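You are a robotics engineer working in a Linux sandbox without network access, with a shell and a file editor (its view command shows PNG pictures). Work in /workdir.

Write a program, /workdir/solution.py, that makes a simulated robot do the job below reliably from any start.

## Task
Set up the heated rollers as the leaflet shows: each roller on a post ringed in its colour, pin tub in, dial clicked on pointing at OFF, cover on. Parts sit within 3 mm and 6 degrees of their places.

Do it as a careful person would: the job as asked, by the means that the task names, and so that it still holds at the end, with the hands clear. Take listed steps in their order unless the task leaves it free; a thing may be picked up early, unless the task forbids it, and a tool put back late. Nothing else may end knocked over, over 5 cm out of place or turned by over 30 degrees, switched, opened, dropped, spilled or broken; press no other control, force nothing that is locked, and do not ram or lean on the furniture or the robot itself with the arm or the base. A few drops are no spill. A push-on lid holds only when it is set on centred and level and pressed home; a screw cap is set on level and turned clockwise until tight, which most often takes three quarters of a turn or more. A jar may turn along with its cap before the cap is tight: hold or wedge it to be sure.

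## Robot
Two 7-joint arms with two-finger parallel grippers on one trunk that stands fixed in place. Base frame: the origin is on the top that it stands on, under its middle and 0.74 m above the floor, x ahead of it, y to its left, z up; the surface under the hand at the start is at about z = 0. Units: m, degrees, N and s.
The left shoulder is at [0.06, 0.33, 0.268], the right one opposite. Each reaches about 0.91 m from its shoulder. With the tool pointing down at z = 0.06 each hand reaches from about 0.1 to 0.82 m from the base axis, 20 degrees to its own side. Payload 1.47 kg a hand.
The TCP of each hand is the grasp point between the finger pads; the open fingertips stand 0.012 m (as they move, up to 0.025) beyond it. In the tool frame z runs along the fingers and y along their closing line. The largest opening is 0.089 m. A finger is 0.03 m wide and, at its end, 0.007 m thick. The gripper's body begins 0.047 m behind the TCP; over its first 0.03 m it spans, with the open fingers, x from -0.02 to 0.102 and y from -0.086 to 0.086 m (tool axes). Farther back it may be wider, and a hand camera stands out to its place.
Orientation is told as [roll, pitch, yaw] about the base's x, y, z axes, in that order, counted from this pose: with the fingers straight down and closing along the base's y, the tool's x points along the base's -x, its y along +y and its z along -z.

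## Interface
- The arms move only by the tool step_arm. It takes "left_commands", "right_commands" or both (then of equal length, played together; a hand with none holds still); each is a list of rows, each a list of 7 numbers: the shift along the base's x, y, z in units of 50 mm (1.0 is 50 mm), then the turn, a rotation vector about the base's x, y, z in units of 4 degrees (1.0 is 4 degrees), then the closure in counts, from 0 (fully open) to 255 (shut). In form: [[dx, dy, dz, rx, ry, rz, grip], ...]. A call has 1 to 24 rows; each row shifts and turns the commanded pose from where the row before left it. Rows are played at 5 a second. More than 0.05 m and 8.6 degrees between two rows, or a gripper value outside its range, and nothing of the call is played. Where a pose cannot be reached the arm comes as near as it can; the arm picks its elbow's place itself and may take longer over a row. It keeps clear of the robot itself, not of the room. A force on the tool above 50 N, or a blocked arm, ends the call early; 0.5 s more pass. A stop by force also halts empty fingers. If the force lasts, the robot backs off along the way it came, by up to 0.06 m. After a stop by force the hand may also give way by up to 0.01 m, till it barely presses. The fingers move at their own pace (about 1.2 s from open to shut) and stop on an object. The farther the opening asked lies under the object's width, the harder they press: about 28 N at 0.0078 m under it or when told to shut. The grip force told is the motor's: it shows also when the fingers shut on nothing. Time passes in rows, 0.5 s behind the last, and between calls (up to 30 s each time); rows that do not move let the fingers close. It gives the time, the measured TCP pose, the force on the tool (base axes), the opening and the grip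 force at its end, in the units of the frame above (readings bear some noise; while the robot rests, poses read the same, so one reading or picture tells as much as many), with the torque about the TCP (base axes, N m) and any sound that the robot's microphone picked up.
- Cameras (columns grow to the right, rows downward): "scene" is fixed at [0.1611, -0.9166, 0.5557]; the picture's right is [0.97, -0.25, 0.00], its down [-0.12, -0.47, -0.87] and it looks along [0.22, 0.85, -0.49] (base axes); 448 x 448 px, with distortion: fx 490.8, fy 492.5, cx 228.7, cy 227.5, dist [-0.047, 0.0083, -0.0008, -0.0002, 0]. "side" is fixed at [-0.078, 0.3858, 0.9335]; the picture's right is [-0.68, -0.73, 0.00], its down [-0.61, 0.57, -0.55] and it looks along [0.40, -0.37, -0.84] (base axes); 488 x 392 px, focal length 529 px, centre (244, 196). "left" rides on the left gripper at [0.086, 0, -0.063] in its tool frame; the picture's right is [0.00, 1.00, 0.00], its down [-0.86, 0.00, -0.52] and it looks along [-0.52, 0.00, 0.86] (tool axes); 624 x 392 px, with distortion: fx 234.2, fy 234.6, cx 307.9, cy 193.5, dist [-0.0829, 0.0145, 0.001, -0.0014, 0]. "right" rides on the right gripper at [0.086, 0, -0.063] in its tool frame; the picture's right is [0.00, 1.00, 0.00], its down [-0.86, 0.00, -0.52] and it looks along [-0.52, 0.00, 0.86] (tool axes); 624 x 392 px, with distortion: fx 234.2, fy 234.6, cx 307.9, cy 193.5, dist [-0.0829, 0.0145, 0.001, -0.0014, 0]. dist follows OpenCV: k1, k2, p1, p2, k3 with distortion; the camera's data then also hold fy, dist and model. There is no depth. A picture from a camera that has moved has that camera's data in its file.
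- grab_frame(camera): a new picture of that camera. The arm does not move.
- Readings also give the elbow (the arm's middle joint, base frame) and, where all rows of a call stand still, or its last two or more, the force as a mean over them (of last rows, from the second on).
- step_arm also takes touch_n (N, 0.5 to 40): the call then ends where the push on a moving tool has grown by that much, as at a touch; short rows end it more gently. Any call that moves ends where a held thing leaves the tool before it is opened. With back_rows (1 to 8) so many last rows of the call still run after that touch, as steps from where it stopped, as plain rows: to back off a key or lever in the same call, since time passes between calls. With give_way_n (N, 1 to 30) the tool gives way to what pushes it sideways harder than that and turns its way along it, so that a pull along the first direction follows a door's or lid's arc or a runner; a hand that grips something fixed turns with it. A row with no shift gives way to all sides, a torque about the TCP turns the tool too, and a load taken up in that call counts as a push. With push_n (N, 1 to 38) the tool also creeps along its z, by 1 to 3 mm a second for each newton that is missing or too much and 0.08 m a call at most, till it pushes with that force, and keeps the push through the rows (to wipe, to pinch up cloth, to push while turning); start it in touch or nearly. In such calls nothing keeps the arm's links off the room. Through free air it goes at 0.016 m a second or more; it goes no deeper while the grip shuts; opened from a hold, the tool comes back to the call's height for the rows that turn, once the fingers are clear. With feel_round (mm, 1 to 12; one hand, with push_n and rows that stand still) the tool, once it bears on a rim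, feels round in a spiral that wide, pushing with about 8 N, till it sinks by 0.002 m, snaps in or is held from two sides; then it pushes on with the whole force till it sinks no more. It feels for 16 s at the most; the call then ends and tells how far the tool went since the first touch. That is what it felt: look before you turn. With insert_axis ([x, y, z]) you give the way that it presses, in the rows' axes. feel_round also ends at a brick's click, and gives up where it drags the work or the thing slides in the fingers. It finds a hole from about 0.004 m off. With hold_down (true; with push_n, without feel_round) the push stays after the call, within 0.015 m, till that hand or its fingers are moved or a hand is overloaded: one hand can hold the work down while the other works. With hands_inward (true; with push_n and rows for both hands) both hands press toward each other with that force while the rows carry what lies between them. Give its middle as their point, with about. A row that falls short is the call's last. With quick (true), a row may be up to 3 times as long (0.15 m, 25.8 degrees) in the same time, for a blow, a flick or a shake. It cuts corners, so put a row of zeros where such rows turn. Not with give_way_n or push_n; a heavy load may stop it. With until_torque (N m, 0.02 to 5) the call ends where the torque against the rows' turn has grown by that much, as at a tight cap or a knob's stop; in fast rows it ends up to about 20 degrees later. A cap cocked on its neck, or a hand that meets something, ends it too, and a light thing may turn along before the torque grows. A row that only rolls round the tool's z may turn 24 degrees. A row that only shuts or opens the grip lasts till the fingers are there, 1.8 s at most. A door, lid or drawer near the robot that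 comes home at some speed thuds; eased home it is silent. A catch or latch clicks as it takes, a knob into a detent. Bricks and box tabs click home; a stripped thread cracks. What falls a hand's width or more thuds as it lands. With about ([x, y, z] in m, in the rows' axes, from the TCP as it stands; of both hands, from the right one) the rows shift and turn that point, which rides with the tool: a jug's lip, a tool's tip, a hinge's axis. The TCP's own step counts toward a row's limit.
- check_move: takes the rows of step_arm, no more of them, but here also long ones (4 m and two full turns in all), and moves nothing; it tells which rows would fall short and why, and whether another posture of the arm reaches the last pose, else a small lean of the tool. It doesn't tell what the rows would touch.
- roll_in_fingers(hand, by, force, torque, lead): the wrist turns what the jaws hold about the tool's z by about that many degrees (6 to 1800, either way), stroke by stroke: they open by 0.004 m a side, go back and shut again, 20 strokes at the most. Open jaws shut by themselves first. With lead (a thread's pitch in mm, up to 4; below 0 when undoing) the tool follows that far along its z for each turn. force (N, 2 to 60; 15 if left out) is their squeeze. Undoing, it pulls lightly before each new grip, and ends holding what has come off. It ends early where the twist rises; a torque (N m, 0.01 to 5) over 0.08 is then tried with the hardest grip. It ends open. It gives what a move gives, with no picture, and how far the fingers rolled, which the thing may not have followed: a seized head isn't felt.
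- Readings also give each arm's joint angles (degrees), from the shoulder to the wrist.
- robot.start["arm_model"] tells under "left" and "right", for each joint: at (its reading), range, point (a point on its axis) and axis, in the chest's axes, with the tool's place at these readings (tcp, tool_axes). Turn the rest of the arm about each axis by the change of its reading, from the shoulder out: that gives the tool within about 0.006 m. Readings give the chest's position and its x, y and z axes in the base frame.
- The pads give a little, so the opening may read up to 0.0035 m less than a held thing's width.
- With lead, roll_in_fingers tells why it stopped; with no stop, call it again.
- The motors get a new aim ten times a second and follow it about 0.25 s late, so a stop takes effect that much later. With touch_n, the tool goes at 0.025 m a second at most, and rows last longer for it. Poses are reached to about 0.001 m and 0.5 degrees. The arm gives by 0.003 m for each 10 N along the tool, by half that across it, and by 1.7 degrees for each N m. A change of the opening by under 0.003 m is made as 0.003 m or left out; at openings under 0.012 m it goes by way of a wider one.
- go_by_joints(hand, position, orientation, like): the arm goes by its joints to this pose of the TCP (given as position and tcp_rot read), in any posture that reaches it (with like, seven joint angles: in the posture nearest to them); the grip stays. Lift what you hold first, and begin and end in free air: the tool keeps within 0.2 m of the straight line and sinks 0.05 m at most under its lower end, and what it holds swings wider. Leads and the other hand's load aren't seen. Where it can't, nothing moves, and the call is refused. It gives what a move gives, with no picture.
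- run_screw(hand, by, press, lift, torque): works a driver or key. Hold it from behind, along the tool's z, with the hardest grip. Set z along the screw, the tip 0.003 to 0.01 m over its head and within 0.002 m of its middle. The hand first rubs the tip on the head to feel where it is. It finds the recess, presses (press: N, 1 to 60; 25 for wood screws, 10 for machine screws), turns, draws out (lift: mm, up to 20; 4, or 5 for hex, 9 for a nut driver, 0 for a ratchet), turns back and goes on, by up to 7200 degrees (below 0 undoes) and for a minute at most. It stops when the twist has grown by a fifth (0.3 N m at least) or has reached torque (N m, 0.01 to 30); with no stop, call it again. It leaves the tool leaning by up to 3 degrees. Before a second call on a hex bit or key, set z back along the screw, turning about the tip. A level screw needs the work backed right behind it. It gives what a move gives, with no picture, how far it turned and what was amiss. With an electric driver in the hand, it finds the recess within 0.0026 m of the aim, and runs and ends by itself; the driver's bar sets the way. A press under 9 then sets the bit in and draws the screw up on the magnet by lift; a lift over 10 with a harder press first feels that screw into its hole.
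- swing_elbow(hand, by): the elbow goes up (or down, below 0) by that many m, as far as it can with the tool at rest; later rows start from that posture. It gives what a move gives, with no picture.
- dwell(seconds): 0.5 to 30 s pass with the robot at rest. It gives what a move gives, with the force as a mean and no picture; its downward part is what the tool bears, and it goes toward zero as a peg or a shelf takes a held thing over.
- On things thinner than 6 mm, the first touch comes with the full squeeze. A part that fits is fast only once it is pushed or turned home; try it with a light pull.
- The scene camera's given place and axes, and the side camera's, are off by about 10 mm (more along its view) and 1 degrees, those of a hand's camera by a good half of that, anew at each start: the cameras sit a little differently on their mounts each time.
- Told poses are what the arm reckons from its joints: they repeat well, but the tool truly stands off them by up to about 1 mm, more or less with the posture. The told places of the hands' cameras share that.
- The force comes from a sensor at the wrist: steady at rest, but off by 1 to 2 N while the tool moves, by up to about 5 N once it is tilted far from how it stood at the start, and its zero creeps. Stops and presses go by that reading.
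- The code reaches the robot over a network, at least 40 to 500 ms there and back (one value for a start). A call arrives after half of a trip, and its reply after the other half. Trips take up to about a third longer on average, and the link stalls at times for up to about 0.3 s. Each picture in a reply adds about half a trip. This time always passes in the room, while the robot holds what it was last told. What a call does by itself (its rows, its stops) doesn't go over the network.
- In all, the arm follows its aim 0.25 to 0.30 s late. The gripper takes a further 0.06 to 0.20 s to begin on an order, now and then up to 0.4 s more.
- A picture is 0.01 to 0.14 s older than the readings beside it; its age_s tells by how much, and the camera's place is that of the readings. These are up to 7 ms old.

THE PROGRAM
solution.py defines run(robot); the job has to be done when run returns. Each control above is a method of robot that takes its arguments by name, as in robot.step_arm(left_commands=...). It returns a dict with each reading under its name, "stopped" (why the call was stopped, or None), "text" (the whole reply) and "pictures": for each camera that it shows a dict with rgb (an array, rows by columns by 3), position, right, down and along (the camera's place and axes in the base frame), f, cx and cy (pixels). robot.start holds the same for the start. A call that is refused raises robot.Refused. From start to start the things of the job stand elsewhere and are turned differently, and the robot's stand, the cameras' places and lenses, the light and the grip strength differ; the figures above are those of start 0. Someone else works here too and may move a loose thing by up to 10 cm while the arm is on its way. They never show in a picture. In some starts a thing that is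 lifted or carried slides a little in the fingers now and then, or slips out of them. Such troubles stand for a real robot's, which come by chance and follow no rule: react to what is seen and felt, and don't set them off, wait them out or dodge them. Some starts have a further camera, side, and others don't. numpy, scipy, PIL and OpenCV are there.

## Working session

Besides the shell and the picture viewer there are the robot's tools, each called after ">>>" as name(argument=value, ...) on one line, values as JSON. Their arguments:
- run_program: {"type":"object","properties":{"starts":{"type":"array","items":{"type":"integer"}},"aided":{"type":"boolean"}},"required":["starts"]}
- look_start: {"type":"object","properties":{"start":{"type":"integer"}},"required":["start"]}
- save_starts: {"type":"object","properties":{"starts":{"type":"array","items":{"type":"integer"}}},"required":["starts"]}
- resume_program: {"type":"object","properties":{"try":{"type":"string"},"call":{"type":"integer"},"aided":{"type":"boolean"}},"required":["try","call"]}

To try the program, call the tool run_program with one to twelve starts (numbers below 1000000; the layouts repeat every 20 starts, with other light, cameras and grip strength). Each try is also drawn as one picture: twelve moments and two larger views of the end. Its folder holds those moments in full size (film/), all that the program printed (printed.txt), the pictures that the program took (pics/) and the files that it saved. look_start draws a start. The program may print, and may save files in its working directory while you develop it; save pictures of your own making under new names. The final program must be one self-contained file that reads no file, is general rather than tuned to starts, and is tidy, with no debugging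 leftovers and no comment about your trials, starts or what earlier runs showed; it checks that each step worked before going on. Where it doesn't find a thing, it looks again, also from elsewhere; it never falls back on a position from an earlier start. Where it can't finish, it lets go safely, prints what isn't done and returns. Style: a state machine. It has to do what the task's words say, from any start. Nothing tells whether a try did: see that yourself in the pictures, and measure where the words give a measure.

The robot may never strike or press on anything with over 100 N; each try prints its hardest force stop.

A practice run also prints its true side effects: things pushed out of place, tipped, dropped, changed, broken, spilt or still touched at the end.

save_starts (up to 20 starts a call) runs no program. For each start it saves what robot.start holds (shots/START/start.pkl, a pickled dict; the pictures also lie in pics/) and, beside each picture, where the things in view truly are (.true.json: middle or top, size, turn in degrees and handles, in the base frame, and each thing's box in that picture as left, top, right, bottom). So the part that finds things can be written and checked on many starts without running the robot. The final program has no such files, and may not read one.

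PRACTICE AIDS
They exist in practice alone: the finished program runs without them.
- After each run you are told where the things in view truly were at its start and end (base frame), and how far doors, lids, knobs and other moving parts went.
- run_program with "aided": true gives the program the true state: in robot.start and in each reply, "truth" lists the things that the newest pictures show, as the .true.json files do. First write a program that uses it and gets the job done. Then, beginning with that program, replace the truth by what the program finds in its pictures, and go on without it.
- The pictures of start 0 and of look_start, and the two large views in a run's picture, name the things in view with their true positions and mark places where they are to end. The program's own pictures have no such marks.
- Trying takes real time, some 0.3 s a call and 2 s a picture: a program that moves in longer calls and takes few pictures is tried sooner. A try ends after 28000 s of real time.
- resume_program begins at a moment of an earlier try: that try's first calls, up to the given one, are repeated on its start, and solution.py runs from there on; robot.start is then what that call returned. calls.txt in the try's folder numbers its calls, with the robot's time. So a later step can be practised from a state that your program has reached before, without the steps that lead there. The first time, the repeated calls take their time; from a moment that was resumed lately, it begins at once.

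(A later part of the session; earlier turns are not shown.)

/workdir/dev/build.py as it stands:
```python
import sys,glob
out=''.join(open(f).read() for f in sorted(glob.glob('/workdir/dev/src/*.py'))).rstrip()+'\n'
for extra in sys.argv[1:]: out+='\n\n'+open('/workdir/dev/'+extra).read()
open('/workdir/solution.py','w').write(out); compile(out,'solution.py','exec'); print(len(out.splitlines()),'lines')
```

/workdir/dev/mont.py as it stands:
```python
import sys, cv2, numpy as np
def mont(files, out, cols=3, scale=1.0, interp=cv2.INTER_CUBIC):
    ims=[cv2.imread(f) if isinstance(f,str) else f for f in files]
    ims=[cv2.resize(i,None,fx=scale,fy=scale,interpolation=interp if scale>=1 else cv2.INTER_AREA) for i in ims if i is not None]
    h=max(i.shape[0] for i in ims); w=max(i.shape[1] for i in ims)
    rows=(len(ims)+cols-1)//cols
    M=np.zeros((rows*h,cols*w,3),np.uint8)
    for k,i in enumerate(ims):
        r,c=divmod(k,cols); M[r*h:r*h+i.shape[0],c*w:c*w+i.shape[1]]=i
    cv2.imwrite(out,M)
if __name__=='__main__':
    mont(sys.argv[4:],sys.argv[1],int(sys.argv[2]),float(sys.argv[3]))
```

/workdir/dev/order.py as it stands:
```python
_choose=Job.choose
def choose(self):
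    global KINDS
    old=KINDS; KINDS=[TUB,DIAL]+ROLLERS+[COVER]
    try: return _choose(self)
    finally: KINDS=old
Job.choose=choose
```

```bash
cd /workdir/dev; cat src/60_arm.py src/70_world.py src/75_plan.py
```

```text
# ---------------------------------------------------------------- the arms

ROW_SHIFT, ROW_TURN, MOST_ROWS = 0.05, np.radians(4), 24
CAMERA_MOUNT = Pose((0.086, 0, -0.063), turn(Y_AXIS * np.radians(-31.1)) @ turn(UP * np.pi / 2))

# Balls that cover the hand, as x, y, z and radius in the tool frame, and the radii of those along the arm.
HAND_BALLS = np.array([[0, 0, -0.145, 0.05], [0, 0.035, -0.075, 0.045], [0, -0.035, -0.075, 0.045],
                       [0, 0.035, -0.01, 0.035], [0, -0.035, -0.01, 0.035], [0.087, 0, -0.065, 0.028],
                       [-0.045, 0, -0.11, 0.032]])
ARM_RADII = np.array([0.055, 0.065, 0.075, 0.06, 0.055, 0.052, 0.052, 0.052, 0.06, 0.05, 0.045])
MAST = Cylinder(Pose(), 0.065, 0, 0.9)
UPPER_ARM, FOREARM, WRIST = slice(0, 3), slice(3, 6), slice(8, 11)


class Trouble(Exception):
    """A step did not work out."""


class Chain:
    """One arm's kinematics, for many postures at once."""

    def __init__(self, start, side):
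        model = start["arm_model"][side]
        chest = Pose(start["chest position"], np.transpose(start["chest axes"]))
        self.given, self.limits = np.radians(model["at"]), np.radians(model["range"])
        self.points, self.axes = chest.at(model["point"]), unit(model["axis"]) @ chest.R.T
        self.tool = chest @ Pose(model["tcp"], Rotation.from_matrix(np.transpose(model["tool_axes"])).as_matrix())
        self.shoulder = self.points[0]

    def forward(self, q):
        """The tool's places and axes, and the joints' places and axes."""
        R, shift = np.tile(np.eye(3), (len(q), 1, 1)), np.zeros((len(q), 3))
        joints, axes = np.empty((2, len(q), 7, 3))
        for j, angle in enumerate((q - self.given).T[..., None, None]):
            joints[:, j], axes[:, j] = R @ self.points[j] + shift, R @ self.axes[j]
            cross = np.cross(np.eye(3), self.axes[j])
            R = R @ (np.eye(3) + np.sin(angle) * cross + (1 - np.cos(angle)) * (cross @ cross))
            shift = joints[:, j] - R @ self.points[j]
        return R @ self.tool.p + shift, R @ self.tool.R, joints, axes

    def pose(self, q):
        p, R = self.forward(q[None])[:2]
        return Pose(p[0], R[0])

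    def reach(self, q, p, R, rounds, held_joints=()):
        """The postures that the least joint motion takes from q to these tool poses, and which got there."""
        q = q.copy()
        for _ in range(rounds):
            place, axes_now, joints, axes = self.forward(q)
            spin = Rotation.from_matrix(R @ axes_now.transpose(0, 2, 1)).as_rotvec()
            error = np.c_[p - place, 0.3 * spin]
            J = np.concatenate([np.cross(axes, place[:, None] - joints), 0.3 * axes], 2)
            J[:, list(held_joints)] = 0
            step = (J @ np.linalg.solve(J.transpose(0, 2, 1) @ J + 1e-4 * np.eye(6), error[..., None]))[..., 0]
            q += step / np.maximum(1, np.abs(step).max(1, keepdims=True) / 0.5)
        return q, np.linalg.norm(error, axis=1) < 5e-4

    def postures(self, p, R):
        """Several postures for each tool pose: which pose each belongs to, and the postures."""
        wrists = ((0, 70), (90, 40), (-90, 40), (180, -50))
        seeds = np.radians([[0, -10, swivel, 120, *wrist, 0] for swivel in (0, -30, 30, -60, 60) for wrist in wrists])
        owner = np.repeat(np.arange(len(p)), len(seeds))
        q, p, R = np.tile(seeds, (len(p), 1)), p[owner], R[owner]
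        for _ in range(2):
            place, axes = self.forward(q)[:2]
            now, wanted = place - self.shoulder, p - 0.2 * R[:, :, 2] - self.shoulder
            q[:, 0] += self.axes[0, 2] * (np.arctan2(wanted[:, 1], wanted[:, 0]) - np.arctan2(now[:, 1], now[:, 0]))
        place, axes, _, joint_axes = self.forward(q)
        q[:, 6] = np.arctan2((np.cross(axes[:, :, 0], R[:, :, 0]) * joint_axes[:, 6]).sum(1),
                             (axes[:, :, 0] * R[:, :, 0]).sum(1))
        q, there = self.reach(q, p, R, 16, held_joints=[2])
        q[:, ::2] = (q[:, ::2] + np.pi) % (2 * np.pi) - np.pi
        there &= self.play(q) > 0
        return owner[there], q[there]

    def play(self, q):
        """How far the postures stay from the joints' limits, less a reserve."""
        return np.minimum(q - self.limits[:, 0], self.limits[:, 1] - q).min(1) - np.radians(6)

    def strain(self, q):
        """A cost that is lowest with the elbow up and bent, the wrist unflipped and all joints far from their limits."""
        return (0.6 * np.abs(q[:, 2]) + 0.25 * np.abs(q[:, 4]) + 4 * np.maximum(0, 0.25 - self.play(q))
                + 1.5 * np.maximum(0, 0.35 - np.abs(q[:, 5])) + np.maximum(0, -q[:, 1] - 0.9)
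                + 3 * np.maximum(0, 1.05 - q[:, 3]) + 0.6 * (q[:, 5] < 0))

    def balls(self, q, hand_balls=HAND_BALLS):
        """The middles of the balls along the arm and of those on the hand."""
        p, R, joints, axes = self.forward(q)
        upper_end, elbow, wrist = joints[:, 2], joints[:, 3], joints[:, 4]
        back = axes[:, 4] * np.sign(self.axes[4] @ (self.points[3] - self.points[4]))
        forearm = [wrist + back * length for length in (0.24, 0.18, 0.12, 0.06, 0)]
        arm = [0.35 * self.shoulder + 0.65 * upper_end, upper_end, elbow, (elbow + forearm[0]) / 2, *forearm,
               p - 0.247 * R[:, :, 2], p - 0.2 * R[:, :, 2]]
        return np.stack(arm, 1), p[:, None] + hand_balls[:, :3] @ R.transpose(0, 2, 1)

    def room(self, q, solids, hand_balls=None):
        """The least gap from the arm to the solids and to itself; with hand_balls, the hand's gap counts too."""
        carried = HAND_BALLS if hand_balls is None else hand_balls
        arm, hand = self.balls(q, carried)

        def gap(first, first_radii, second, second_radii):
            apart = np.linalg.norm(first[:, :, None] - second[:, None], axis=-1)
            return (apart - first_radii[:, None] - second_radii).min((1, 2))

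        gaps = [(distances(solids, arm, 0.14) - ARM_RADII).min(1),
                gap(hand, carried[:, 3], arm[:, :FOREARM.stop], ARM_RADII[:FOREARM.stop]),
                gap(arm[:, WRIST], ARM_RADII[WRIST], arm[:, UPPER_ARM], ARM_RADII[UPPER_ARM])]
        if hand_balls is not None:
            gaps.append((distances(solids, hand, 0.12) - carried[:, 3]).min(1))
        return np.min(gaps, 0)

    def follow(self, q, shift, solids):
        """The postures after a straight shift of the tool, and the least gap on the way (-1 where it fails)."""
        p, R = self.forward(q)[:2]
        gap = self.room(q, solids)
        for share in np.linspace(0, 1, int(np.abs(shift).max() / 0.04) + 2)[1:]:
            q, there = self.reach(q, p + share * shift, R, 4)
            gap = np.minimum(gap, np.where(there & (self.play(q) > 0), self.room(q, solids), -1))
        return q, gap

    def swing_gap(self, start, end, solids, hand_balls):
        """The least gap on the way by the joints from start to end, forgiving what is tight at the ends already."""
        gaps = self.room(np.linspace(start, end, int(np.abs(end - start).max() / 0.06) + 3), solids, hand_balls)
        return gaps.min() + max(0, 0.015 - min(gaps[0], gaps[-1]))

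    def stages(self, start, end):
        """Postures along the way by the joints, so close that the tool goes nearly straight between them."""
        p = self.forward(np.linspace(start, end, 30))[0]
        stray = np.linalg.norm(p[:, None] - np.linspace(p[0], p[-1], 30), axis=2).min(1).max()
        if stray < 0.15 and p[:, 2].min() > min(p[0, 2], p[-1, 2]) - 0.035:
            return [end]
        middle = 0.45 * start + 0.55 * end
        return self.stages(start, middle) + self.stages(middle, end)

    def routes(self, start, end, solids, hand_balls):
        """Lists of postures that lead from start to end with room to spare, the shortest first."""
        def raised(share, wrist_from=None):
            q = start + share * (end - start)
            wrist = (0, np.radians(80), q[6]) if wrist_from is None else wrist_from[4:]
            return np.r_[q[0], np.radians([-12, 0, 112]), wrist]

        for stops in ([], [raised(0.5)], [raised(0)], [raised(1)], [raised(0), raised(1)], [raised(0, start)],
                      [raised(1, end)], [raised(0, start), raised(1, end)], [raised(0.5, start), raised(0.5, end)],
                      [raised(0, start), raised(0, end), raised(1, end)]):
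            legs = list(zip([start] + stops, stops + [end]))
            if all(self.swing_gap(a, b, solids, hand_balls) > 0.01 for a, b in legs):
                yield [q for a, b in legs for q in self.stages(a, b)]


class Arm:
    """One arm of the robot with its gripper and camera, and its newest readings."""

    def __init__(self, robot, side):
        self.robot, self.side = robot, side
        self.chain = Chain(robot.start, side)
        self.camera = None
        self.closure = 0
        self.read(robot.start)

    def read(self, reply):
        angles = reply[self.side + "_tcp_rot"]
        self.pose = Pose(reply[self.side + "_position"],
                         Rotation.from_euler("xyz", angles, degrees=True).as_matrix() @ TOOL_DOWN)
        self.posture = np.radians(reply[self.side + "_joint angles"])
        self.opening = reply[self.side + "_gripper_width"]
        self.force = np.array(reply[self.side + "_contact_force"], float)
        self.stopped, self.text = reply.get("stopped"), reply.get("text", "")

    def column(self, margin=0):
        foot = Pose(self.chain.shoulder * (1, 1, 0))
        return [Cylinder(foot, radius + margin, low, high)
                for radius, low, high in ((0.064, 0, 0.012), (0.05, 0, 0.21), (0.07, 0.2, 0.33))]

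    def links(self, margin=0):
        arm, hand = self.chain.balls(self.posture[None])
        radii = np.r_[ARM_RADII, HAND_BALLS[:, 3]] + margin
        return [Cylinder(Pose(middle), r, -r, r) for middle, r in zip(np.r_[arm[0], hand[0]], radii)]

    def rows(self, goal, pace):
        step = self.pose.step_to(goal)
        count = np.ceil(max(np.linalg.norm(step[:3]) / pace, np.linalg.norm(step[3:]) / np.radians(6), 1))
        count = int(min(count, MOST_ROWS))
        return [[*map(float, np.r_[step[:3] / ROW_SHIFT, step[3:] / ROW_TURN] / count), self.closure]] * count

    def play(self, rows, **options):
        try:
            self.read(self.robot.step_arm(**{self.side + "_commands": rows}, **options))
        except self.robot.Refused as refusal:
            raise Trouble(f"a move was refused: {refusal}")

    def stay(self, count=1, **options):
        self.play([[0, 0, 0, 0, 0, 0, self.closure]] * count, **options)

    def can_move(self, goal):
        reply = self.robot.check_move(**{self.side + "_commands": self.rows(goal, 0.03)})
        return f"{self.side} hand would fall short" not in reply

    def move(self, goal, pace=0.03):
        """Go straight through free air."""
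        self.play(self.rows(goal, pace))
        if self.stopped or np.linalg.norm(self.pose.p - goal.p) > 0.008:
            raise Trouble(f"the {self.side} hand did not arrive ({self.stopped})")

    def feel(self, goal, newtons, pace=0.004):
        """Go straight and slowly, till something is touched. Tells whether it was."""
        self.play(self.rows(goal, pace), touch_n=newtons)
        return bool(self.stopped)

    def grip(self, opening):
        self.closure = int(np.clip(round(255 * (1 - opening / FULL_OPENING)), 0, 255))
        self.stay()

    def swing(self, posture, solids, hand_balls, goal=None):
        """Go by the joints to a posture, which ends at the tool pose goal. Tells whether a way was open."""
        for route in self.chain.routes(self.posture, posture, solids, hand_balls):
            try:
                for q in route:
                    pose = goal if goal is not None and q is posture else self.chain.pose(q)
                    angles = Rotation.from_matrix(pose.R @ TOOL_DOWN).as_euler("xyz", degrees=True)
                    self.read(self.robot.go_by_joints(hand=self.side, position=pose.p.tolist(),
                                                      orientation=angles.tolist(), like=np.degrees(q).tolist()))
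                    if self.stopped:
                        raise Trouble(f"the {self.side} arm was stopped on its way ({self.stopped})")
                return True
            except self.robot.Refused:
                if q is not route[0]:
                    break
        return False

    def swing_to_any(self, tools, solids, hand_balls=HAND_BALLS):
        """Go to the handiest of these tool poses. Tells whether one could be reached."""
        p, R = np.array([tool.p for tool in tools]), np.array([tool.R for tool in tools])
        owner, q = self.chain.postures(p, R)
        if not len(q):
            return False
        cost = self.chain.strain(q) + 0.3 * np.abs(q - self.posture).max(1) + 3 * (1 + R[owner, 2, 2])
        cost[self.chain.room(q, solids, hand_balls) < 0.02] = np.inf
        best = np.unique(cost.round(3), return_index=True)[1][:5]
        return any(self.swing(q[i], solids, hand_balls, tools[owner[i]]) for i in best if cost[i] < np.inf)

    def look(self, solids=()):
        self.stay()
        picture = self.robot.grab_frame(camera=self.side)["pictures"][self.side]
        self.camera = self.camera or Camera(neutral_gain([picture]))
        return View(picture, self.camera, self.pose, self.opening, solids)


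def view_poses(eye, target, headings):
    """Tool poses that put the camera at eye, looking at target, with the picture's top toward each heading."""
    along = unit(np.subtract(target, eye))
    poses = []
    for heading in headings:
        right = unit(np.cross(along, [np.cos(heading), np.sin(heading), 0]))
        poses.append(Pose(eye, np.c_[right, np.cross(along, right), along]) @ CAMERA_MOUNT.inverse())
    return poses


# ---------------------------------------------------------------- what is known of the table

class Part:
    """A part at a pose. seat is its place on the heater if it sits there; sure tells that its top has been seen."""

    def __init__(self, kind, pose, seat=None, sure=True):
        self.kind, self.pose, self.seat, self.sure = kind, pose, seat, sure

    def solids(self):
        return self.kind.solids(self.pose)


class World:
    def __init__(self):
        self.heater, self.parts = None, []
        self.furnishings, self.boards, self.spots = [], [], []

    def place_heater(self, pose):
        self.heater = pose
        for part in self.parts:
            if part.seat:
                part.pose = pose @ part.seat

    def part_solids(self, without=None):
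        return [solid for part in self.parts if part is not without for solid in part.solids()]

    def solids(self, without=None):
        return self.furnishings + heater_solids(self.heater) + self.part_solids(without)

    def screens(self, part):
        """What may hide the part from a camera: not the clear cover, nor a post within the part."""
        solids = self.furnishings + heater_solids(self.heater)
        solids += [solid for other in self.parts if other is not part and other.kind is not COVER for solid in other.solids()]
        return [solid for solid in solids if part.solids()[0].distance(solid.pose.p) > 0]

    def loose(self, kind):
        return [part for part in self.parts if part.kind is kind and not part.seat]

    def seat_goals(self, kind):
        return [Part(kind, self.heater @ seat, seat) for seat in kind.seats
                if all(part.seat is not seat for part in self.parts)]

    def spot_goals(self, part, lying):
        """The part on a few bare places with room for the hand: upright, or lying with its top toward the robot."""
        kind = part.kind
        room = distances(self.solids(part), self.spots + UP * 0.03, 0.11) - part.solids()[0].radius
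        cost = np.linalg.norm(self.spots - (0.38, np.clip(part.pose.p[1], -0.25, 0.25), 0), axis=1) - 3 * room
        spots = []
        for i in np.argsort(cost):
            if room[i] > 0.015 and all(np.linalg.norm(self.spots[i] - spot) > 0.08 for spot in spots):
                spots.append(self.spots[i])
        if not lying:
            return [Part(kind, Pose(spot)) for spot in spots[:4]]
        return [Part(kind, Pose(spot + UP * kind.radius, turn(-Y_AXIS * np.pi / 2)) @ Pose(-UP * kind.height / 2))
                for spot in spots[:4]]

    def is_seated(self, part, views):
        """Whether the views show this part sitting on its seat."""
        kind, screens = part.kind, self.screens(part)
        fit = fit_part(kind, part.pose, views, screens, 0.002, 0.02, (5, 3, 2))
        marked = kind.find_mark(fit.pose, views, screens)
        off = part.pose.step_to(marked or fit.pose)
        log('seated?', kind.name, 'sup %.2f' % fit.support, fit.expected, kind.confirm(fit.pose, views, screens), off[:3] * 1000, np.degrees(off[3:]))
        return (fit.support > 0.4 and kind.confirm(fit.pose, views, screens) and marked is not None
                and np.linalg.norm(off[:3]) < 0.004 and fit.pose.tilt < 5
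                and (len(kind.alike) == 24 or abs(off[5]) < np.radians(4.5)))

    def check_seats(self, views):
        """Go by the views as to what sits on the heater. What the cover hides stays as it is known."""
        covered = not self.seat_goals(COVER)
        self.parts = [part for part in self.parts if part.seat]
        for kind in KINDS[3:] if covered else KINDS[:-1]:
            for part in [part for part in self.parts if part.kind is kind] + self.seat_goals(kind) * (kind in ROLLERS):
                seated = self.is_seated(part, views)
                self.parts = [other for other in self.parts if other is not part] + [part] * bool(seated)

    def find_loose(self, views):
        if not len(self.spots):
            self.furnishings, self.boards, self.spots = find_furnishings(views, self.heater)
        fixed = self.furnishings + heater_solids(self.heater)
        for kind in KINDS:
            missing, others = len(self.seat_goals(kind)), self.part_solids()
            for pose in find_parts(kind, missing, views, fixed, others) if missing else ():
                self.parts.append(Part(kind, pose, sure=kind.top_evidence(pose, views, fixed + others) > 1))
        log('FOUND', [(p.kind.name[:4], p.pose.p.round(3).tolist(), round(p.pose.tilt), p.sure) for p in self.parts if not p.seat])


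# ---------------------------------------------------------------- planning

ROLLS = [Pose(R=turn(UP * np.radians(15 * k))) for k in range(24)]
SLACK, HOVER, CLEAR_HEIGHT = 0.010, 0.05, 0.155


@lru_cache(maxsize=None)
def holds(kind):
    """The ways to hold such a part, the surest first: each a cost and the tool's pose in the part's frame."""
    tip, found = tip_reach(kind.width), []
    line = np.outer(np.arange(kind.grip_low + 0.0005, kind.height, 0.001), UP)
    body = np.concatenate([solid.skin(0.008) for solid in kind.solids(Pose())])
    for tilt in range(-135, 181, 15):
        R = turn(Y_AXIS * np.radians(tilt)) @ TOOL_DOWN
        sine, cosine = np.abs(R[[0, 2], 2])
        # The shallower bites let the pads' corners pass the axis of a lying part and yet stay off the table.
        dips = [kind.radius - 0.0035] * int(sine > 0.4) + [0.0055] * int(sine > 0.8)
        for dip, bite in [(1, 0.010)] + [(dip, (dip - 0.016 * cosine) / sine) for dip in dips]:
            ways = []
            for anchor in line[::-1]:
                hold = Pose(anchor + R[:, 2] * (bite - tip), R)
                x, _, z = hold.local(line).T
                touching = line[(np.abs(x) < 0.013) & (z < tip - 0.002) & (z > tip - 0.038), 2]
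                lowest = hold.at(UP * tip)[2] - 0.016 * sine
                if (len(touching) >= 6 and (abs(tilt) >= 90 or lowest > kind.grip_low + 0.003)
                        and distances(PALM_SOLIDS, hold.local(body)).min() > 0.006):
                    depth = kind.height - touching.mean()
                    ways.append((abs(tilt) / 30 + 0.7 * (tilt < 0) + 0.1 * max(0, 20 - len(touching))
                                 + 20 * max(0, depth - 0.010) + 0.7 * (dip < 0.006), hold))
            found += sorted(ways, key=lambda way: way[0])[:1] + ways[len(ways) // 2:][:len(ways) > 20]
    return sorted(found, key=lambda way: way[0])


def load_balls(kind, hold):
    """The hand's balls together with some that cover the part in it."""
    solid = kind.solids(hold.inverse())[0]
    half = solid.half if isinstance(solid, Box) else solid.half[[0, 0, 1]]
    counts = np.ceil(half / half.min()).astype(int)
    middles = solid.pose.at(grid(*[(2 * np.arange(n) + 1 - n) * h / n for h, n in zip(half, counts)]))
    return np.r_[HAND_BALLS, np.c_[middles, np.full(len(middles), 1.3 * half.min())]]


def hover_over(tool):
    """The tool drawn back from a part, upward and square to the fingers' closing line."""
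    across = tool.R[:, 1]
    return tool.shifted(HOVER * unit(UP - across * across[2]))


def raised(tool, kind=None, hold=None):
    """The tool lifted till neither the hand nor the part that it holds can meet the parts on the table."""
    points = [gripper_skin(50)] + [solid.corners() for solid in (kind.solids(hold.inverse()) if kind else [])]
    return tool.shifted(UP * max(0, CLEAR_HEIGHT - tool.at(np.concatenate(points))[:, 2].min()))


class Contact:
    """The tool's pose where it takes or leaves a part, and the pose and the posture high above it."""

    def __init__(self, tool, top, posture, cost):
        self.tool, self.top, self.posture, self.cost = tool, top, posture, cost


class Plan:
    """An arm takes the part at the contact, with the tool at hold in the part's frame, and brings it to the goal."""

    def __init__(self, part, arm, hold, contact, goal, cost):
        self.part, self.arm, self.hold, self.contact, self.goal, self.cost = part, arm, hold, contact, goal, cost


class Planner:
    """Finds how to move one part among everything else."""

    def __init__(self, world, part, robot_parts):
        """robot_parts tells for each arm what of the robot is in its way."""
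        self.world, self.part, self.kind, self.robot_parts = world, part, part.kind, robot_parts
        self.floor = [TABLE] + world.boards + heater_solids(world.heater)[:1]
        self.solids = world.furnishings + heater_solids(world.heater)[1:] + world.part_solids(part) + [BACK_WALL]
        width = round(self.kind.width * 1000)
        closed = gripper_skin(width)
        self.skin = np.r_[gripper_skin(width + round(SLACK * 1000)), closed[closed[:, 2] > 0.015]]

    def open_above(self, pose):
        """Whether no loose part lies over this pose or in it."""
        others = [solid for other in self.world.parts if other is not self.part and not other.seat for solid in other.solids()]
        return distances(others, pose.at(self.kind.core) + np.arange(0, 0.1, 0.01)[:, None, None] * UP).min() > 0

    def hand_room(self, tool, arm):
        """The least gap round the hand on its way down to the tool pose; -1 if it comes too near the floor."""
        if abs(tool.R[2, 1]) > 0.42 or tool.axis[2] > 0.1:
            return -1
        skin = tool.at(self.skin)
        if distances(self.floor, skin[skin[:, 2] < BODY_TOP + 0.003]).min(initial=1) < 0.0023:
            return -1
        back = hover_over(tool).p - tool.p
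        gap = 0.012
        for shift in (0 * back, 0.4 * back, back, back + 0.05 * UP, back + 0.1 * UP):
            if gap > 0:
                gap = min(gap, distances(self.solids + self.robot_parts[arm], skin + shift, 0.012).min())
        return gap

    def contacts(self, arm, hold, pose, rolls):
        """The best contact for each of these rolls of the hold about the part at this pose."""
        tools = [pose @ ROLLS[roll] @ hold for roll in rolls]
        gaps = np.array([self.hand_room(tool, arm) for tool in tools])
        usable = np.flatnonzero(gaps > 0.002)
        if not len(usable):
            return {}
        owner, q = arm.chain.postures(np.array([tools[i].p for i in usable]), np.array([tools[i].R for i in usable]))
        if not len(q):
            return {}
        owner = usable[owner]
        hovers = [hover_over(tool) for tool in tools]
        tops = {i: raised(hovers[i], self.kind, hold) for i in usable}
        solids = self.solids + self.robot_parts[arm] + self.floor
        strain = arm.chain.strain(q)
        q, low_gap = arm.chain.follow(q, np.array([hovers[i].p - tools[i].p for i in owner]), solids)
        q, high_gap = arm.chain.follow(q, np.array([tops[i].p - hovers[i].p for i in owner]), solids)
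        gap = np.minimum(low_gap, high_gap)
        cost = (np.maximum(strain, arm.chain.strain(q)) + 2 * (1 - gaps[owner] / 0.012) ** 2 + 2 * ramp(gap, 0.03, 0)
                + 0.1 * np.abs(q - arm.posture).max(1))
        found = {}
        for k in np.argsort(cost):
            if gap[k] > 0.005:
                found.setdefault(rolls[owner[k]], Contact(tools[owner[k]], tops[owner[k]], q[k], cost[k]))
        return found

    def plan(self, arms, goals):
        """The best way to take the part and bring it to one of the goals; None if there is none."""
        if not self.open_above(self.part.pose):
            return None
        goals, best = [goal for goal in goals if self.open_above(goal.pose)], None
        for hold_cost, hold in holds(self.kind):
            if best and best.cost < hold_cost + 1.2:
                break
            for arm in arms:
                takes = self.contacts(arm, hold, self.part.pose, self.kind.grips)
                for goal in goals if takes else ():
                    leaves = self.contacts(arm, hold, goal.pose, self.kind.grips)
                    pairs = [(hold_cost + take.cost + leaves[(roll + k) % 24].cost, roll)
                             for roll, take in takes.items() for k in self.kind.alike if (roll + k) % 24 in leaves]
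                    if pairs:
                        cost, roll = min(pairs)
                        if not best or cost < best.cost:
                            best = Plan(self.part, arm, ROLLS[roll] @ hold, takes[roll], goal, cost)
                        break
                if best and best.cost < hold_cost + 2:
                    break
        return best
```

```bash
cd /workdir/dev; cat src/80_job.py off.py sh.py t9.py
```

```text
# ---------------------------------------------------------------- the job

MOST_TROUBLES = 16
ALL_HEADINGS = np.radians(np.arange(0, 360, 30))
OVER_ROLLERS, ARMS_APART = 0.128, 0.04


class Job:
    """The state machine. Each state is a method that returns the next one; Trouble in any leads to recover."""

    def __init__(self, robot):
        self.arms = [Arm(robot, "right"), Arm(robot, "left")]
        self.world = World()
        self.arm, self.plan, self.holding = self.arms[0], None, False
        self.surveys, self.troubles, self.fresh = 0, 0, False

    def run(self):
        state = self.clear_table_top
        while state:
            try:
                state = state()
            except Trouble as trouble:
                print(f"{state.__name__}: {trouble}")
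                log('TROUBLE', trouble)
                self.troubles += 1
                state = self.recover if self.troubles <= MOST_TROUBLES else self.give_up

    # ---- helpers

    def other(self, arm):
        return self.arms[self.arms[0] is arm]

    def robot_parts(self, arm, margin=ARMS_APART):
        return [MAST] + arm.column() + self.other(arm).column(margin) + self.other(arm).links(margin)

    def obstacles(self, arm, things=None):
        return self.robot_parts(arm) + [TABLE, BACK_WALL] + (ANY_CLUTTER if things is None else things)

    def planner(self, part):
        return Planner(self.world, part, {arm: self.robot_parts(arm) for arm in self.arms})

    def look(self):
        return self.arm.look(self.robot_parts(self.arm, 0) + self.arm.links()[:FOREARM.stop])

    def look_from(self, eye, target, headings=ALL_HEADINGS):
        """A list with the view from there; an empty one if the camera can't get there."""
        reached = self.arm.swing_to_any(view_poses(eye, target, headings), self.obstacles(self.arm))
        return [self.look()] if reached else []

    def park(self, arm):
        place = np.array([0.33, 0.55 * np.sign(arm.chain.shoulder[1]), 0.36])
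        tools = [Pose(place, roll.R @ TOOL_DOWN) for roll in ROLLS[::3]]
        if np.linalg.norm(arm.pose.p - place) > 0.02 and not arm.swing_to_any(tools, self.obstacles(arm)):
            raise Trouble(f"the {arm.side} arm finds no way aside")

    def use(self, arm):
        self.park(self.other(arm))
        self.arm = arm

    def withdraw(self):
        """Lift the hand, with what it holds, clear of everything on the table."""
        load = (self.plan.part.kind, self.plan.hold) if self.holding else ()
        if raised(self.arm.pose, *load).p[2] > self.arm.pose.p[2] + 0.001:
            self.arm.move(hover_over(self.arm.pose), 0.012)
            self.arm.move(raised(self.arm.pose, *load))

    def still_held(self):
        return abs(self.arm.opening - self.plan.part.kind.width) < 0.0045

    def view_heater(self):
        """Look at the heater from all round and learn where it is; the first time, also how the camera sits."""
        arm, world, shift = self.arm, self.world, 0.4 * self.surveys
        side = np.sign(arm.chain.shoulder[1])
        eye = np.array([0.33, 0.05 * side, 0.46]) + 0.06 * np.sin([shift, 2 * shift, 0])
        views = self.look_from(eye, (0.31, 0, 0), np.radians([180, 170, 190, 0]))
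        if not views:
            raise Trouble("there is no way to look at the heater")
        screens = [solid for part in world.parts if part.seat and part.kind is not COVER for solid in part.solids()]
        guesses = [pose for pose in (world.heater, spot_heater(views)) if pose]
        if not guesses:
            raise Trouble("the heater is not to be seen")
        pose = guesses[-1]
        if arm.camera.calibrated:
            pose = max((fit_heater(guess, views, FLAT_SPREAD, screens) for guess in guesses), key=lambda fit: fit.support).pose
        for angle in side * (np.radians(135 + 90 * np.arange(4)) + shift):
            eye = pose.p + 0.07 * np.array([np.cos(angle), np.sin(angle), 0]) + 0.33 * UP
            views += self.look_from(eye, pose.p + 0.04 * UP, angle + np.radians([0, -15, 15, -30, 30]))
        if arm.camera.calibrated:
            fit = fit_heater(pose, views, FLAT_SPREAD, screens)
        else:
            fit = calibrate(arm.camera, views, pose, [0.03, 0.03, 0.0003, 0.001, 0.001, 0.2])
            if fit.support < 0.7 or len(views) < 3:
                arm.camera = None
                raise Trouble("the pictures of the heater do not agree")
        log('heater', fit.pose.p, fit.pose.R[:2, 0], fit.support, arm.camera.correction)
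        if fit.support > 0.4:
            world.place_heater(fit.pose)
        return views

    def view_side(self):
        """Look over this arm's half of the table, from other places each time."""
        side, views = np.sign(self.arm.chain.shoulder[1]), []
        middle = np.array([0.33, (0.30, 0.38, 0.24)[self.surveys % 3] * side, 0])
        for offset in circle(4) @ turn(UP * 0.5 * self.surveys) * (0.17, 0.24 * side, 0):
            views += self.look_from(middle + offset + 0.40 * UP, middle + 0.3 * offset)
        return views

    def measure_hold(self, view):
        """Learn from the view how the part sits in the fingers."""
        plan, kind = self.plan, self.plan.part.kind
        pads = plan.hold @ Pose(UP * 0.012)
        fit = Fit(view.tool @ plan.hold.inverse(), kind.outlines, [view], [6e-4, 2e-4, 4e-4, 0.003, 0.008, 0.003], pivot=pads)
        pose = fit.pose
        hold = pose.inverse() @ view.tool
        d = (plan.hold.inverse() @ hold).inverse()
        log('hold sup %.2f' % fit.support, fit.expected, d.p * 1000, np.degrees(Pose().step_to(d)[3:]))
        plan.hold = hold

    def measure_heater(self, view):
        held = self.plan.part.kind.solids(view.tool @ self.plan.hold.inverse())
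        screens = self.world.part_solids(self.plan.part) + held * (self.plan.part.kind is not COVER)
        fit = fit_heater(self.world.heater, [view], [0.002, 0.002, 2e-4, 1e-3, 1e-3, 0.005], screens)
        d = self.world.heater.step_to(fit.pose)
        log('heater sup %.2f' % fit.support, fit.expected, d[:3] * 1000, np.degrees(d[3:]))
        if fit.support < 0.4:
            return False
        self.world.place_heater(fit.pose)
        return True

    def tool_over_goal(self, height):
        goal = self.plan.goal
        return (self.world.heater @ goal.seat).shifted(UP * height) @ self.plan.hold

    def height_over_goal(self):
        return self.arm.pose.p[2] - self.tool_over_goal(0).p[2]

    # ---- states

    def clear_table_top(self):
        for arm in self.arms:
            if arm.pose.p[2] < 0.33:
                arm.move(arm.pose.shifted(UP * (0.33 - arm.pose.p[2])))
        return self.survey

    def survey(self):
        views = []
        try:
            for arm in sorted(self.arms, key=lambda arm: arm is not self.arm):
                self.use(arm)
                if not views or not arm.camera:
                    views += self.view_heater()
                    self.world.check_seats(views)
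                if not any(self.world.seat_goals(kind) for kind in KINDS):
                    return self.finish
                views += self.view_side()
        finally:
            self.surveys += 1
        self.world.find_loose(views)
        self.fresh = True
        return self.choose

    def choose(self):
        world = self.world
        kind = next((kind for kind in KINDS if world.seat_goals(kind)), None)
        if kind in (COVER, None) and not self.fresh:
            return self.survey
        parts = sorted(world.loose(kind), key=lambda part: part.pose.tilt)
        if not parts:
            raise Trouble(f"no {kind.name} is to be seen")
        for goals in (lambda part: world.seat_goals(kind), lambda part: world.spot_goals(part, False),
                      lambda part: world.spot_goals(part, True)):
            for part in parts:
                arms = sorted(self.arms, key=lambda arm: np.linalg.norm(arm.chain.shoulder - part.pose.p))
                self.plan = self.planner(part).plan(arms, goals(part))
                if self.plan:
                    h = self.plan.hold
                    log('PLAN', kind.name, part.pose.p, 'tilt %.0f' % part.pose.tilt, self.plan.arm.side, 'phi %.0f' % (np.sign(h.R[2, 0] + 1e-6) * degrees_between(-h.axis, UP)), 'cost %.1f' % self.plan.cost, 'seat' if self.plan.goal.seat else self.plan.goal.pose.p)
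                    return self.approach
        raise Trouble(f"no {kind.name} can be reached")

    def approach(self):
        plan, part, arm = self.plan, self.plan.part, self.plan.arm
        self.use(arm)
        self.fresh = False
        arm.grip(part.kind.width + SLACK)
        if not arm.swing(plan.contact.posture, self.obstacles(arm, self.world.solids()), HAND_BALLS, plan.contact.top):
            raise Trouble(f"there is no way to the {part.kind.name}")
        arm.move(hover_over(plan.contact.tool))
        view, screens = self.look(), self.world.screens(part)
        fit = refit_part(part.kind, part.pose, [view], screens, (9, 6, 3, 2))
        d = part.pose.step_to(fit.pose)
        log('refit sup %.2f' % fit.support, fit.expected, d[:3] * 1000, np.degrees(d[3:]))
        if fit.support < 0.5:
            raise Trouble(f"the {part.kind.name} is no longer where it was")
        part.pose = fit.pose
        if part.kind is DIAL:
            marked = DIAL.find_mark(fit.pose, [view], screens)
            log('mark', marked and np.degrees(fit.pose.step_to(marked)[3:]))
            if marked:
                plan.hold, part.pose = marked.inverse() @ fit.pose @ plan.hold, marked
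        return self.grasp

    def grasp(self):
        arm, kind = self.arm, self.plan.part.kind
        tool = self.plan.part.pose @ self.plan.hold
        arm.move(hover_over(tool))
        if arm.feel(tool, 4) and np.linalg.norm(arm.pose.p - tool.p) > 0.002:
            raise Trouble(f"the fingers met something on their way to the {kind.name}")
        self.plan.hold = self.plan.part.pose.inverse() @ arm.pose
        arm.grip(0)
        if not self.still_held():
            raise Trouble(f"the fingers did not close on the {kind.name}")
        self.holding = True
        self.withdraw()
        return self.carry

    def carry(self):
        plan, arm, kind = self.plan, self.arm, self.plan.part.kind
        contacts = self.planner(plan.part).contacts(arm, plan.hold, plan.goal.pose, kind.alike)
        obstacles = self.obstacles(arm, self.world.solids(plan.part))
        for roll, contact in list(contacts.items())[:6]:
            if arm.swing(contact.posture, obstacles, load_balls(kind, plan.hold), contact.top):
                plan.hold = ROLLS[roll] @ plan.hold
                return self.align if plan.goal.seat else self.set_aside
        raise Trouble(f"there is no way to carry the {kind.name}")

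    def align(self):
        kind, seat = self.plan.part.kind, self.plan.goal.seat
        for height in (OVER_ROLLERS - seat.p[2], kind.mouth + 0.008):
            self.arm.move(self.tool_over_goal(height), 0.015)
            view = self.look()
            if not self.still_held():
                raise Trouble(f"the {kind.name} has slipped out")
            self.measure_hold(view)
            self.measure_heater(view)
        self.arm.move(self.tool_over_goal(kind.mouth + 0.005))
        return self.insert

    def insert(self):
        arm, kind = self.arm, self.plan.part.kind
        if not arm.feel(self.tool_over_goal(max(0.001, kind.mouth - 0.010)), 12, 0.0015):
            arm.feel(self.tool_over_goal(-0.002), 8, 0.003)
        log('height', self.height_over_goal())
        if kind is DIAL:
            self.look()
            arm.feel(self.tool_over_goal(-0.012), 25, 0.001)
            log('height', self.height_over_goal(), arm.text)
        if self.height_over_goal() > 0.004:
            self.look()
            log('NOT HOME')
        return self.release

    def set_aside(self):
        plan, arm = self.plan, self.arm
        arm.move(hover_over(plan.goal.pose @ plan.hold))
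        self.measure_hold(self.look())
        tool = plan.goal.pose @ plan.hold
        arm.move(hover_over(tool))
        arm.feel(tool.shifted(-0.003 * UP), 3)
        return self.release

    def release(self):
        part, goal = self.plan.part, self.plan.goal
        self.arm.grip(part.kind.width + SLACK)
        self.holding = False
        part.seat, part.pose = goal.seat, self.world.heater @ goal.seat if goal.seat else goal.pose
        self.withdraw()
        if goal.seat and not self.world.is_seated(part, [self.look()]):
            log('NOT SEATED?')
        return self.choose

    def recover(self):
        return self.give_up

    def give_up(self):
        print("not done")

    def finish(self):
        for arm in self.arms:
            self.park(arm)
        print("done")


def run(robot):
    Job(robot).run()
import glob,pickle,sys,os,json,time
_d=os.path.dirname(os.path.abspath(__file__))
for _f in sorted(glob.glob(_d+'/src/*.py')): exec(compile(open(_f).read(),_f,'exec'),globals())
sys.path.insert(0,_d)
from mont import mont
def robot_solids(A): return [MAST]+[x for a in A for x in a.column()]
Arm.solids=Arm.links
np.set_printoptions(precision=4,suppress=True,linewidth=170)
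def load(run,pat='v*.pkl'):
    D=[pickle.load(open(f,'rb')) for f in sorted(glob.glob(run+'/'+pat))]
    cams={}
    for c in('left','right'):
        p=[d['pic'] for d in D if d.get('cam','right')==c]
        if p: cams[c]=Camera(neutral_gain(p[:1]))
    V=[]
    for d in D:
        c=d.get('cam','right'); r=d['read']
        tool=Pose(r[c+'_position'],Rotation.from_euler('xyz',r[c+'_tcp_rot'],degrees=True).as_matrix()@TOOL_DOWN)
        v=View(d['pic'],cams[c],tool,r[c+'_gripper_width']); v.side=c; v.d=d; V.append(v)
    return V
def truth(start):
    T=[]
    for c in('scene','left','right','side'):
        for t in json.load(open(f'/workdir/shots/{start%20}/pics/000_{c}.true.json'))['things']:
            if not any(u['name']==t['name'] and u['centre']==t['centre'] for u in T): T.append(t)
    return T
def draw(v,pts,k=2,im=None,col=(0,255,0)):
    if im is None: im=cv2.resize(v.rgb[...,::-1],None,fx=k,fy=k,interpolation=cv2.INTER_CUBIC)
    for u in v.project(np.reshape(pts,(-1,3))):
        if np.abs(u).max()<2000: cv2.circle(im,tuple(np.round(((u+0.5)*k-0.5)*16).astype(int).tolist()),14,col,-1,cv2.LINE_AA,4)
    return im
def calibrated(run,start):
    """survey run -> views with calibrated cameras, heater pose"""
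    V=load('/workdir/runs/'+run); f=f'/workdir/dev/cal2_{run}.pkl'
    if os.path.exists(f): c=pickle.load(open(f,'rb'))
    else:
        c={}
        for W in (V[:5],V[10:15]):
            fit=calibrate(W[0].camera,W,spot_heater(W[:1]),[0.03,0.03,0.0003,0.001,0.001,0.2])
            c[W[0].side]=(W[0].camera.correction,fit.pose.p,fit.pose.R)
        pickle.dump(c,open(f,'wb'))
    for v in V: v.camera.correction=c[v.side][0]; v.camera.calibrated=True
    return V,{k:Pose(*x[1:]) for k,x in c.items()},c
def rect(v,frame,lo,hi,z,px=0.0002):
    xs=np.arange(lo[0],hi[0],px); ys=np.arange(hi[1],lo[1],-px)
    X,Y=np.meshgrid(xs,ys); P=frame.at(np.stack([X,Y,np.full_like(X,z)],-1))
    u=v.project(P).astype(np.float32)
    return cv2.remap(v.rgb[...,::-1].copy(),u,None,cv2.INTER_CUBIC)
def crop(v,pts,k=4,pad=15,gain=1.0):
    pts=np.reshape(pts,(-1,3)); u=v.project(pts)
    im=cv2.resize(np.clip(v.rgb[...,::-1]*gain,0,255).astype(np.uint8),None,fx=k,fy=k,interpolation=cv2.INTER_CUBIC)
    im=draw(v,pts,k,im); lo=np.maximum(0,(u.min(0)-pad)*k).astype(int); hi=np.maximum(lo+4,((u.max(0)+pad)*k)).astype(int)
    im=im[lo[1]:hi[1],lo[0]:hi[0]]
    return im if im.size else np.zeros((4,4,3),np.uint8)
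def wire(b,step=0.005):
    P=[]
    for i in range(3):
        for s in grid((-1,1),(-1,1)):
            t=np.linspace(-1,1,int(2*b.half[i]/step)+2); q=np.zeros((len(t),3)); q[:,i]=t; q[:,[(i+1)%3,(i+2)%3]]=s; P.append(q*b.half)
    return b.pose.at(np.concatenate(P))
class Fake:
    class Refused(Exception): pass
    def __init__(s,n): s.start=pickle.load(open(f'/workdir/shots/{n%20}/start.pkl','rb'))
def loadw(run,first=1,last=999,cams=None):
    V=[]; cams={} if cams is None else cams; st=int(run.split('start')[1])%20; r=Fake(st); A={s:Arm(r,s) for s in('left','right')}
    for f in sorted(glob.glob(f'/workdir/runs/{run}/w*.pkl'))[first-1:last]:
        d=pickle.load(open(f,'rb')); c=d['side']
        if c not in cams: cams[c]=Camera(neutral_gain([d['pic']]))
        A[c].posture=d['posture']
        v=View(d['pic'],cams[c],Pose(*d['tool']),d['opening'],robot_solids(A.values())+A[c].solids()[:6]); v.side=c; v.d=d; V.append(v)
    return V
def surveyed(run):
    """-> views (calibrated), heater pose"""
    if run.startswith('004'):
        V,H,c=calibrated(run,0); st=int(run.split('start')[1]); r=Fake(st); A={s:Arm(r,s) for s in('left','right')}
        for v in V:
            A[v.side].posture=np.radians(v.d['read'][v.side+'_joint angles']); v.links=robot_solids(A.values())+A[v.side].solids()[:6]; v.cache={}
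        return V,H['left']
    V=loadw(run,1,18); f=f'/workdir/dev/cal2_{run}.pkl'
    if os.path.exists(f): c=pickle.load(open(f,'rb'))
    else:
        c={}
        for side in('right','left'):
            W=[v for v in V if v.side==side][:5]
            fit=calibrate(W[0].camera,W,spot_heater(W[:1]),[0.03,0.03,0.0003,0.001,0.001,0.2])
            c[side]=(W[0].camera.correction,fit.pose.p,fit.pose.R); print(run,side,'support',fit.support)
        pickle.dump(c,open(f,'wb'))
    for v in V: v.camera.correction=c[v.side][0]; v.camera.calibrated=True
    return V,Pose(*c['left'][1:])
RUNS=['004_start0','005_start1','004_start2','005_start3','005_start4','004_start5','004_start14']
def log(*a): print(*a)
def loadn(run,n):
    d=pickle.load(open(f'/workdir/runs/{run}/w{int(n):03d}.pkl','rb')); first=[pickle.load(open(f,'rb')) for f in sorted(glob.glob(f'/workdir/runs/{run}/w*.pkl'))[:14]]
    cam=Camera(neutral_gain([[x for x in first if x['side']==d['side']][0]['pic']])); cam.correction=d['correction']; cam.calibrated=True
    v=View(d['pic'],cam,Pose(*d['tool']),d['opening']); v.side=d['side']; v.d=d; return v
def show_edges(v,pose,outlines,solids=(),reach=3,k=4,pad=15,gain=1.0):
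    O=outlines(pose.local(v.eye().p)); pts=pose.at(np.concatenate([o.points for o in O])); e=Edges(v,pose,O,reach,solids)
    im=cv2.resize(np.clip(v.rgb[...,::-1]*gain,0,255).astype(np.uint8),None,fx=k,fy=k,interpolation=cv2.INTER_CUBIC)
    seen=v.sees(pts,solids); draw(v,pts[~seen],k,im,(255,0,0)); draw(v,pts[seen],k,im,(0,255,255))
    m=e.misfit(pose); u=v.project(pose.at(e.points))
    for a,b in zip(u,u-m[:,None]*e.normals): cv2.circle(im,tuple(np.round(((b+0.5)*k-0.5)*16).astype(int).tolist()),28,(0,255,0),-1,cv2.LINE_AA,4)
    u=v.project(pts); lo=np.maximum(0,(u.min(0)-pad)*k).astype(int); hi=((u.max(0)+pad)*k).astype(int)
    return im[lo[1]:hi[1],lo[0]:hi[0]]
def restore(run,n):
    d=pickle.load(open(f'/workdir/runs/{run}/s{int(n):03d}.pkl','rb')); job=Job(Fake(int(run.split('start')[1]))); w=job.world
    P=lambda p:p and Pose(*p); B=lambda b:Box(P(b[0]),-b[1],b[1]); S=lambda s:Part(KINDS[s[0]],P(s[1]),None if s[2] is None else KINDS[s[0]].seats[s[2]],s[3])
    w.heater,w.furnishings,w.boards,w.spots,w.parts=P(d['heater']),[B(b) for b in d['furn']],[B(b) for b in d['boards']],d['spots'],[S(s) for s in d['parts']]
    for a,(q,p,o) in zip(job.arms,d['arms']): a.posture,a.pose,a.opening=q,P(p),o
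    job.arm,job.holding=job.arms[d['arm']],d['holding']; pl=d['plan']
    if pl and pl['part'] is not None: job.plan=Plan(w.parts[pl['part']],job.arms[pl['arm']],P(pl['hold']),Contact(P(pl['tool']),P(pl['top']),pl['posture'],0),S(pl['goal']),0)
    return job
phi=lambda h:np.sign(h.R[2,0]+1e-6)*degrees_between(-h.axis,UP)
def survey_views(run,last=18):
    V=loadw(run,1,last)
    for v in V: v.camera.correction=[x for x in V if x.side==v.side][-1].d['correction']; v.camera.calibrated=True
    return V
from off import *
run=sys.argv[1]; ims=[]
for n in sys.argv[2:]:
    d=pickle.load(open(f'/workdir/runs/{run}/w{int(n):03d}.pkl','rb')); im=d['pic']['rgb'][...,::-1].copy(); cv2.putText(im,n,(5,20),0,0.6,(0,255,0),2); ims.append(im)
while len(ims)%2: ims.append(ims[0]*0)
cv2.imwrite('/workdir/view/a.png',np.vstack([np.hstack(ims[i:i+2]) for i in range(0,len(ims),2)]))
from off import *
NAMES={'pink roller':'pink hair roller','purple roller':'purple hair roller','teal roller':'teal hair roller','pin tub':'pin tub','dial':'heat dial','cover':'roller cover'}
import off; off.log=lambda *a:(print(*a) if a[0] in('dial','cover') else None)
verbose='-v' in sys.argv
if not verbose:
    import off; off.log=lambda *a:None
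for run in [RUNS[int(a)] for a in sys.argv[1:] if a!='-v'] or RUNS:
    V,H=surveyed(run); T=truth(int(run.split('start')[1]))
    tall,boards,spots=find_furnishings(V,H)
    solids=tall+heater_solids(H); others=[]; out=[]
    for k in KINDS:
        t=time.time(); P=find_parts(k,len(k.seats),V,solids,others); dt=time.time()-t
        tt=[x for x in T if x['name']==NAMES[k.name]]; es=[]
        for p in P:
            others+=k.solids(p); c=p.at(UP*k.height/2)
            x=min(tt,key=lambda x:np.linalg.norm(c-x['centre'])); es.append('%.1f/%.0f%s'%(np.linalg.norm(c-x['centre'])*1000,p.tilt-x['tilt'],'(ev%.1f)'%k.top_evidence(p,V,solids) if x['tilt']>45 else ''))
            if k in(DIAL,COVER):
                m=k.find_mark(p,V,solids); es.append('yaw%.1f'%((np.degrees(np.arctan2(m.R[1,0],m.R[0,0]))-x['yaw']-(90 if k is DIAL else 0)+90)%180-90) if m else 'nomark')
        out.append('%s %d/%d %s %.0fs'%(k.name[:4],len(P),len(k.seats),' '.join(es),dt))
    print(run,' | '.join(out))
```

View /workdir/start0/pics/000_side.png

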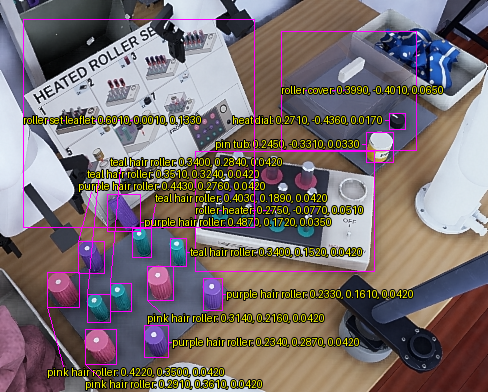

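```bash
cd /workdir/dev; python build.py debug.py order.py
```

```text
1892 lines
```

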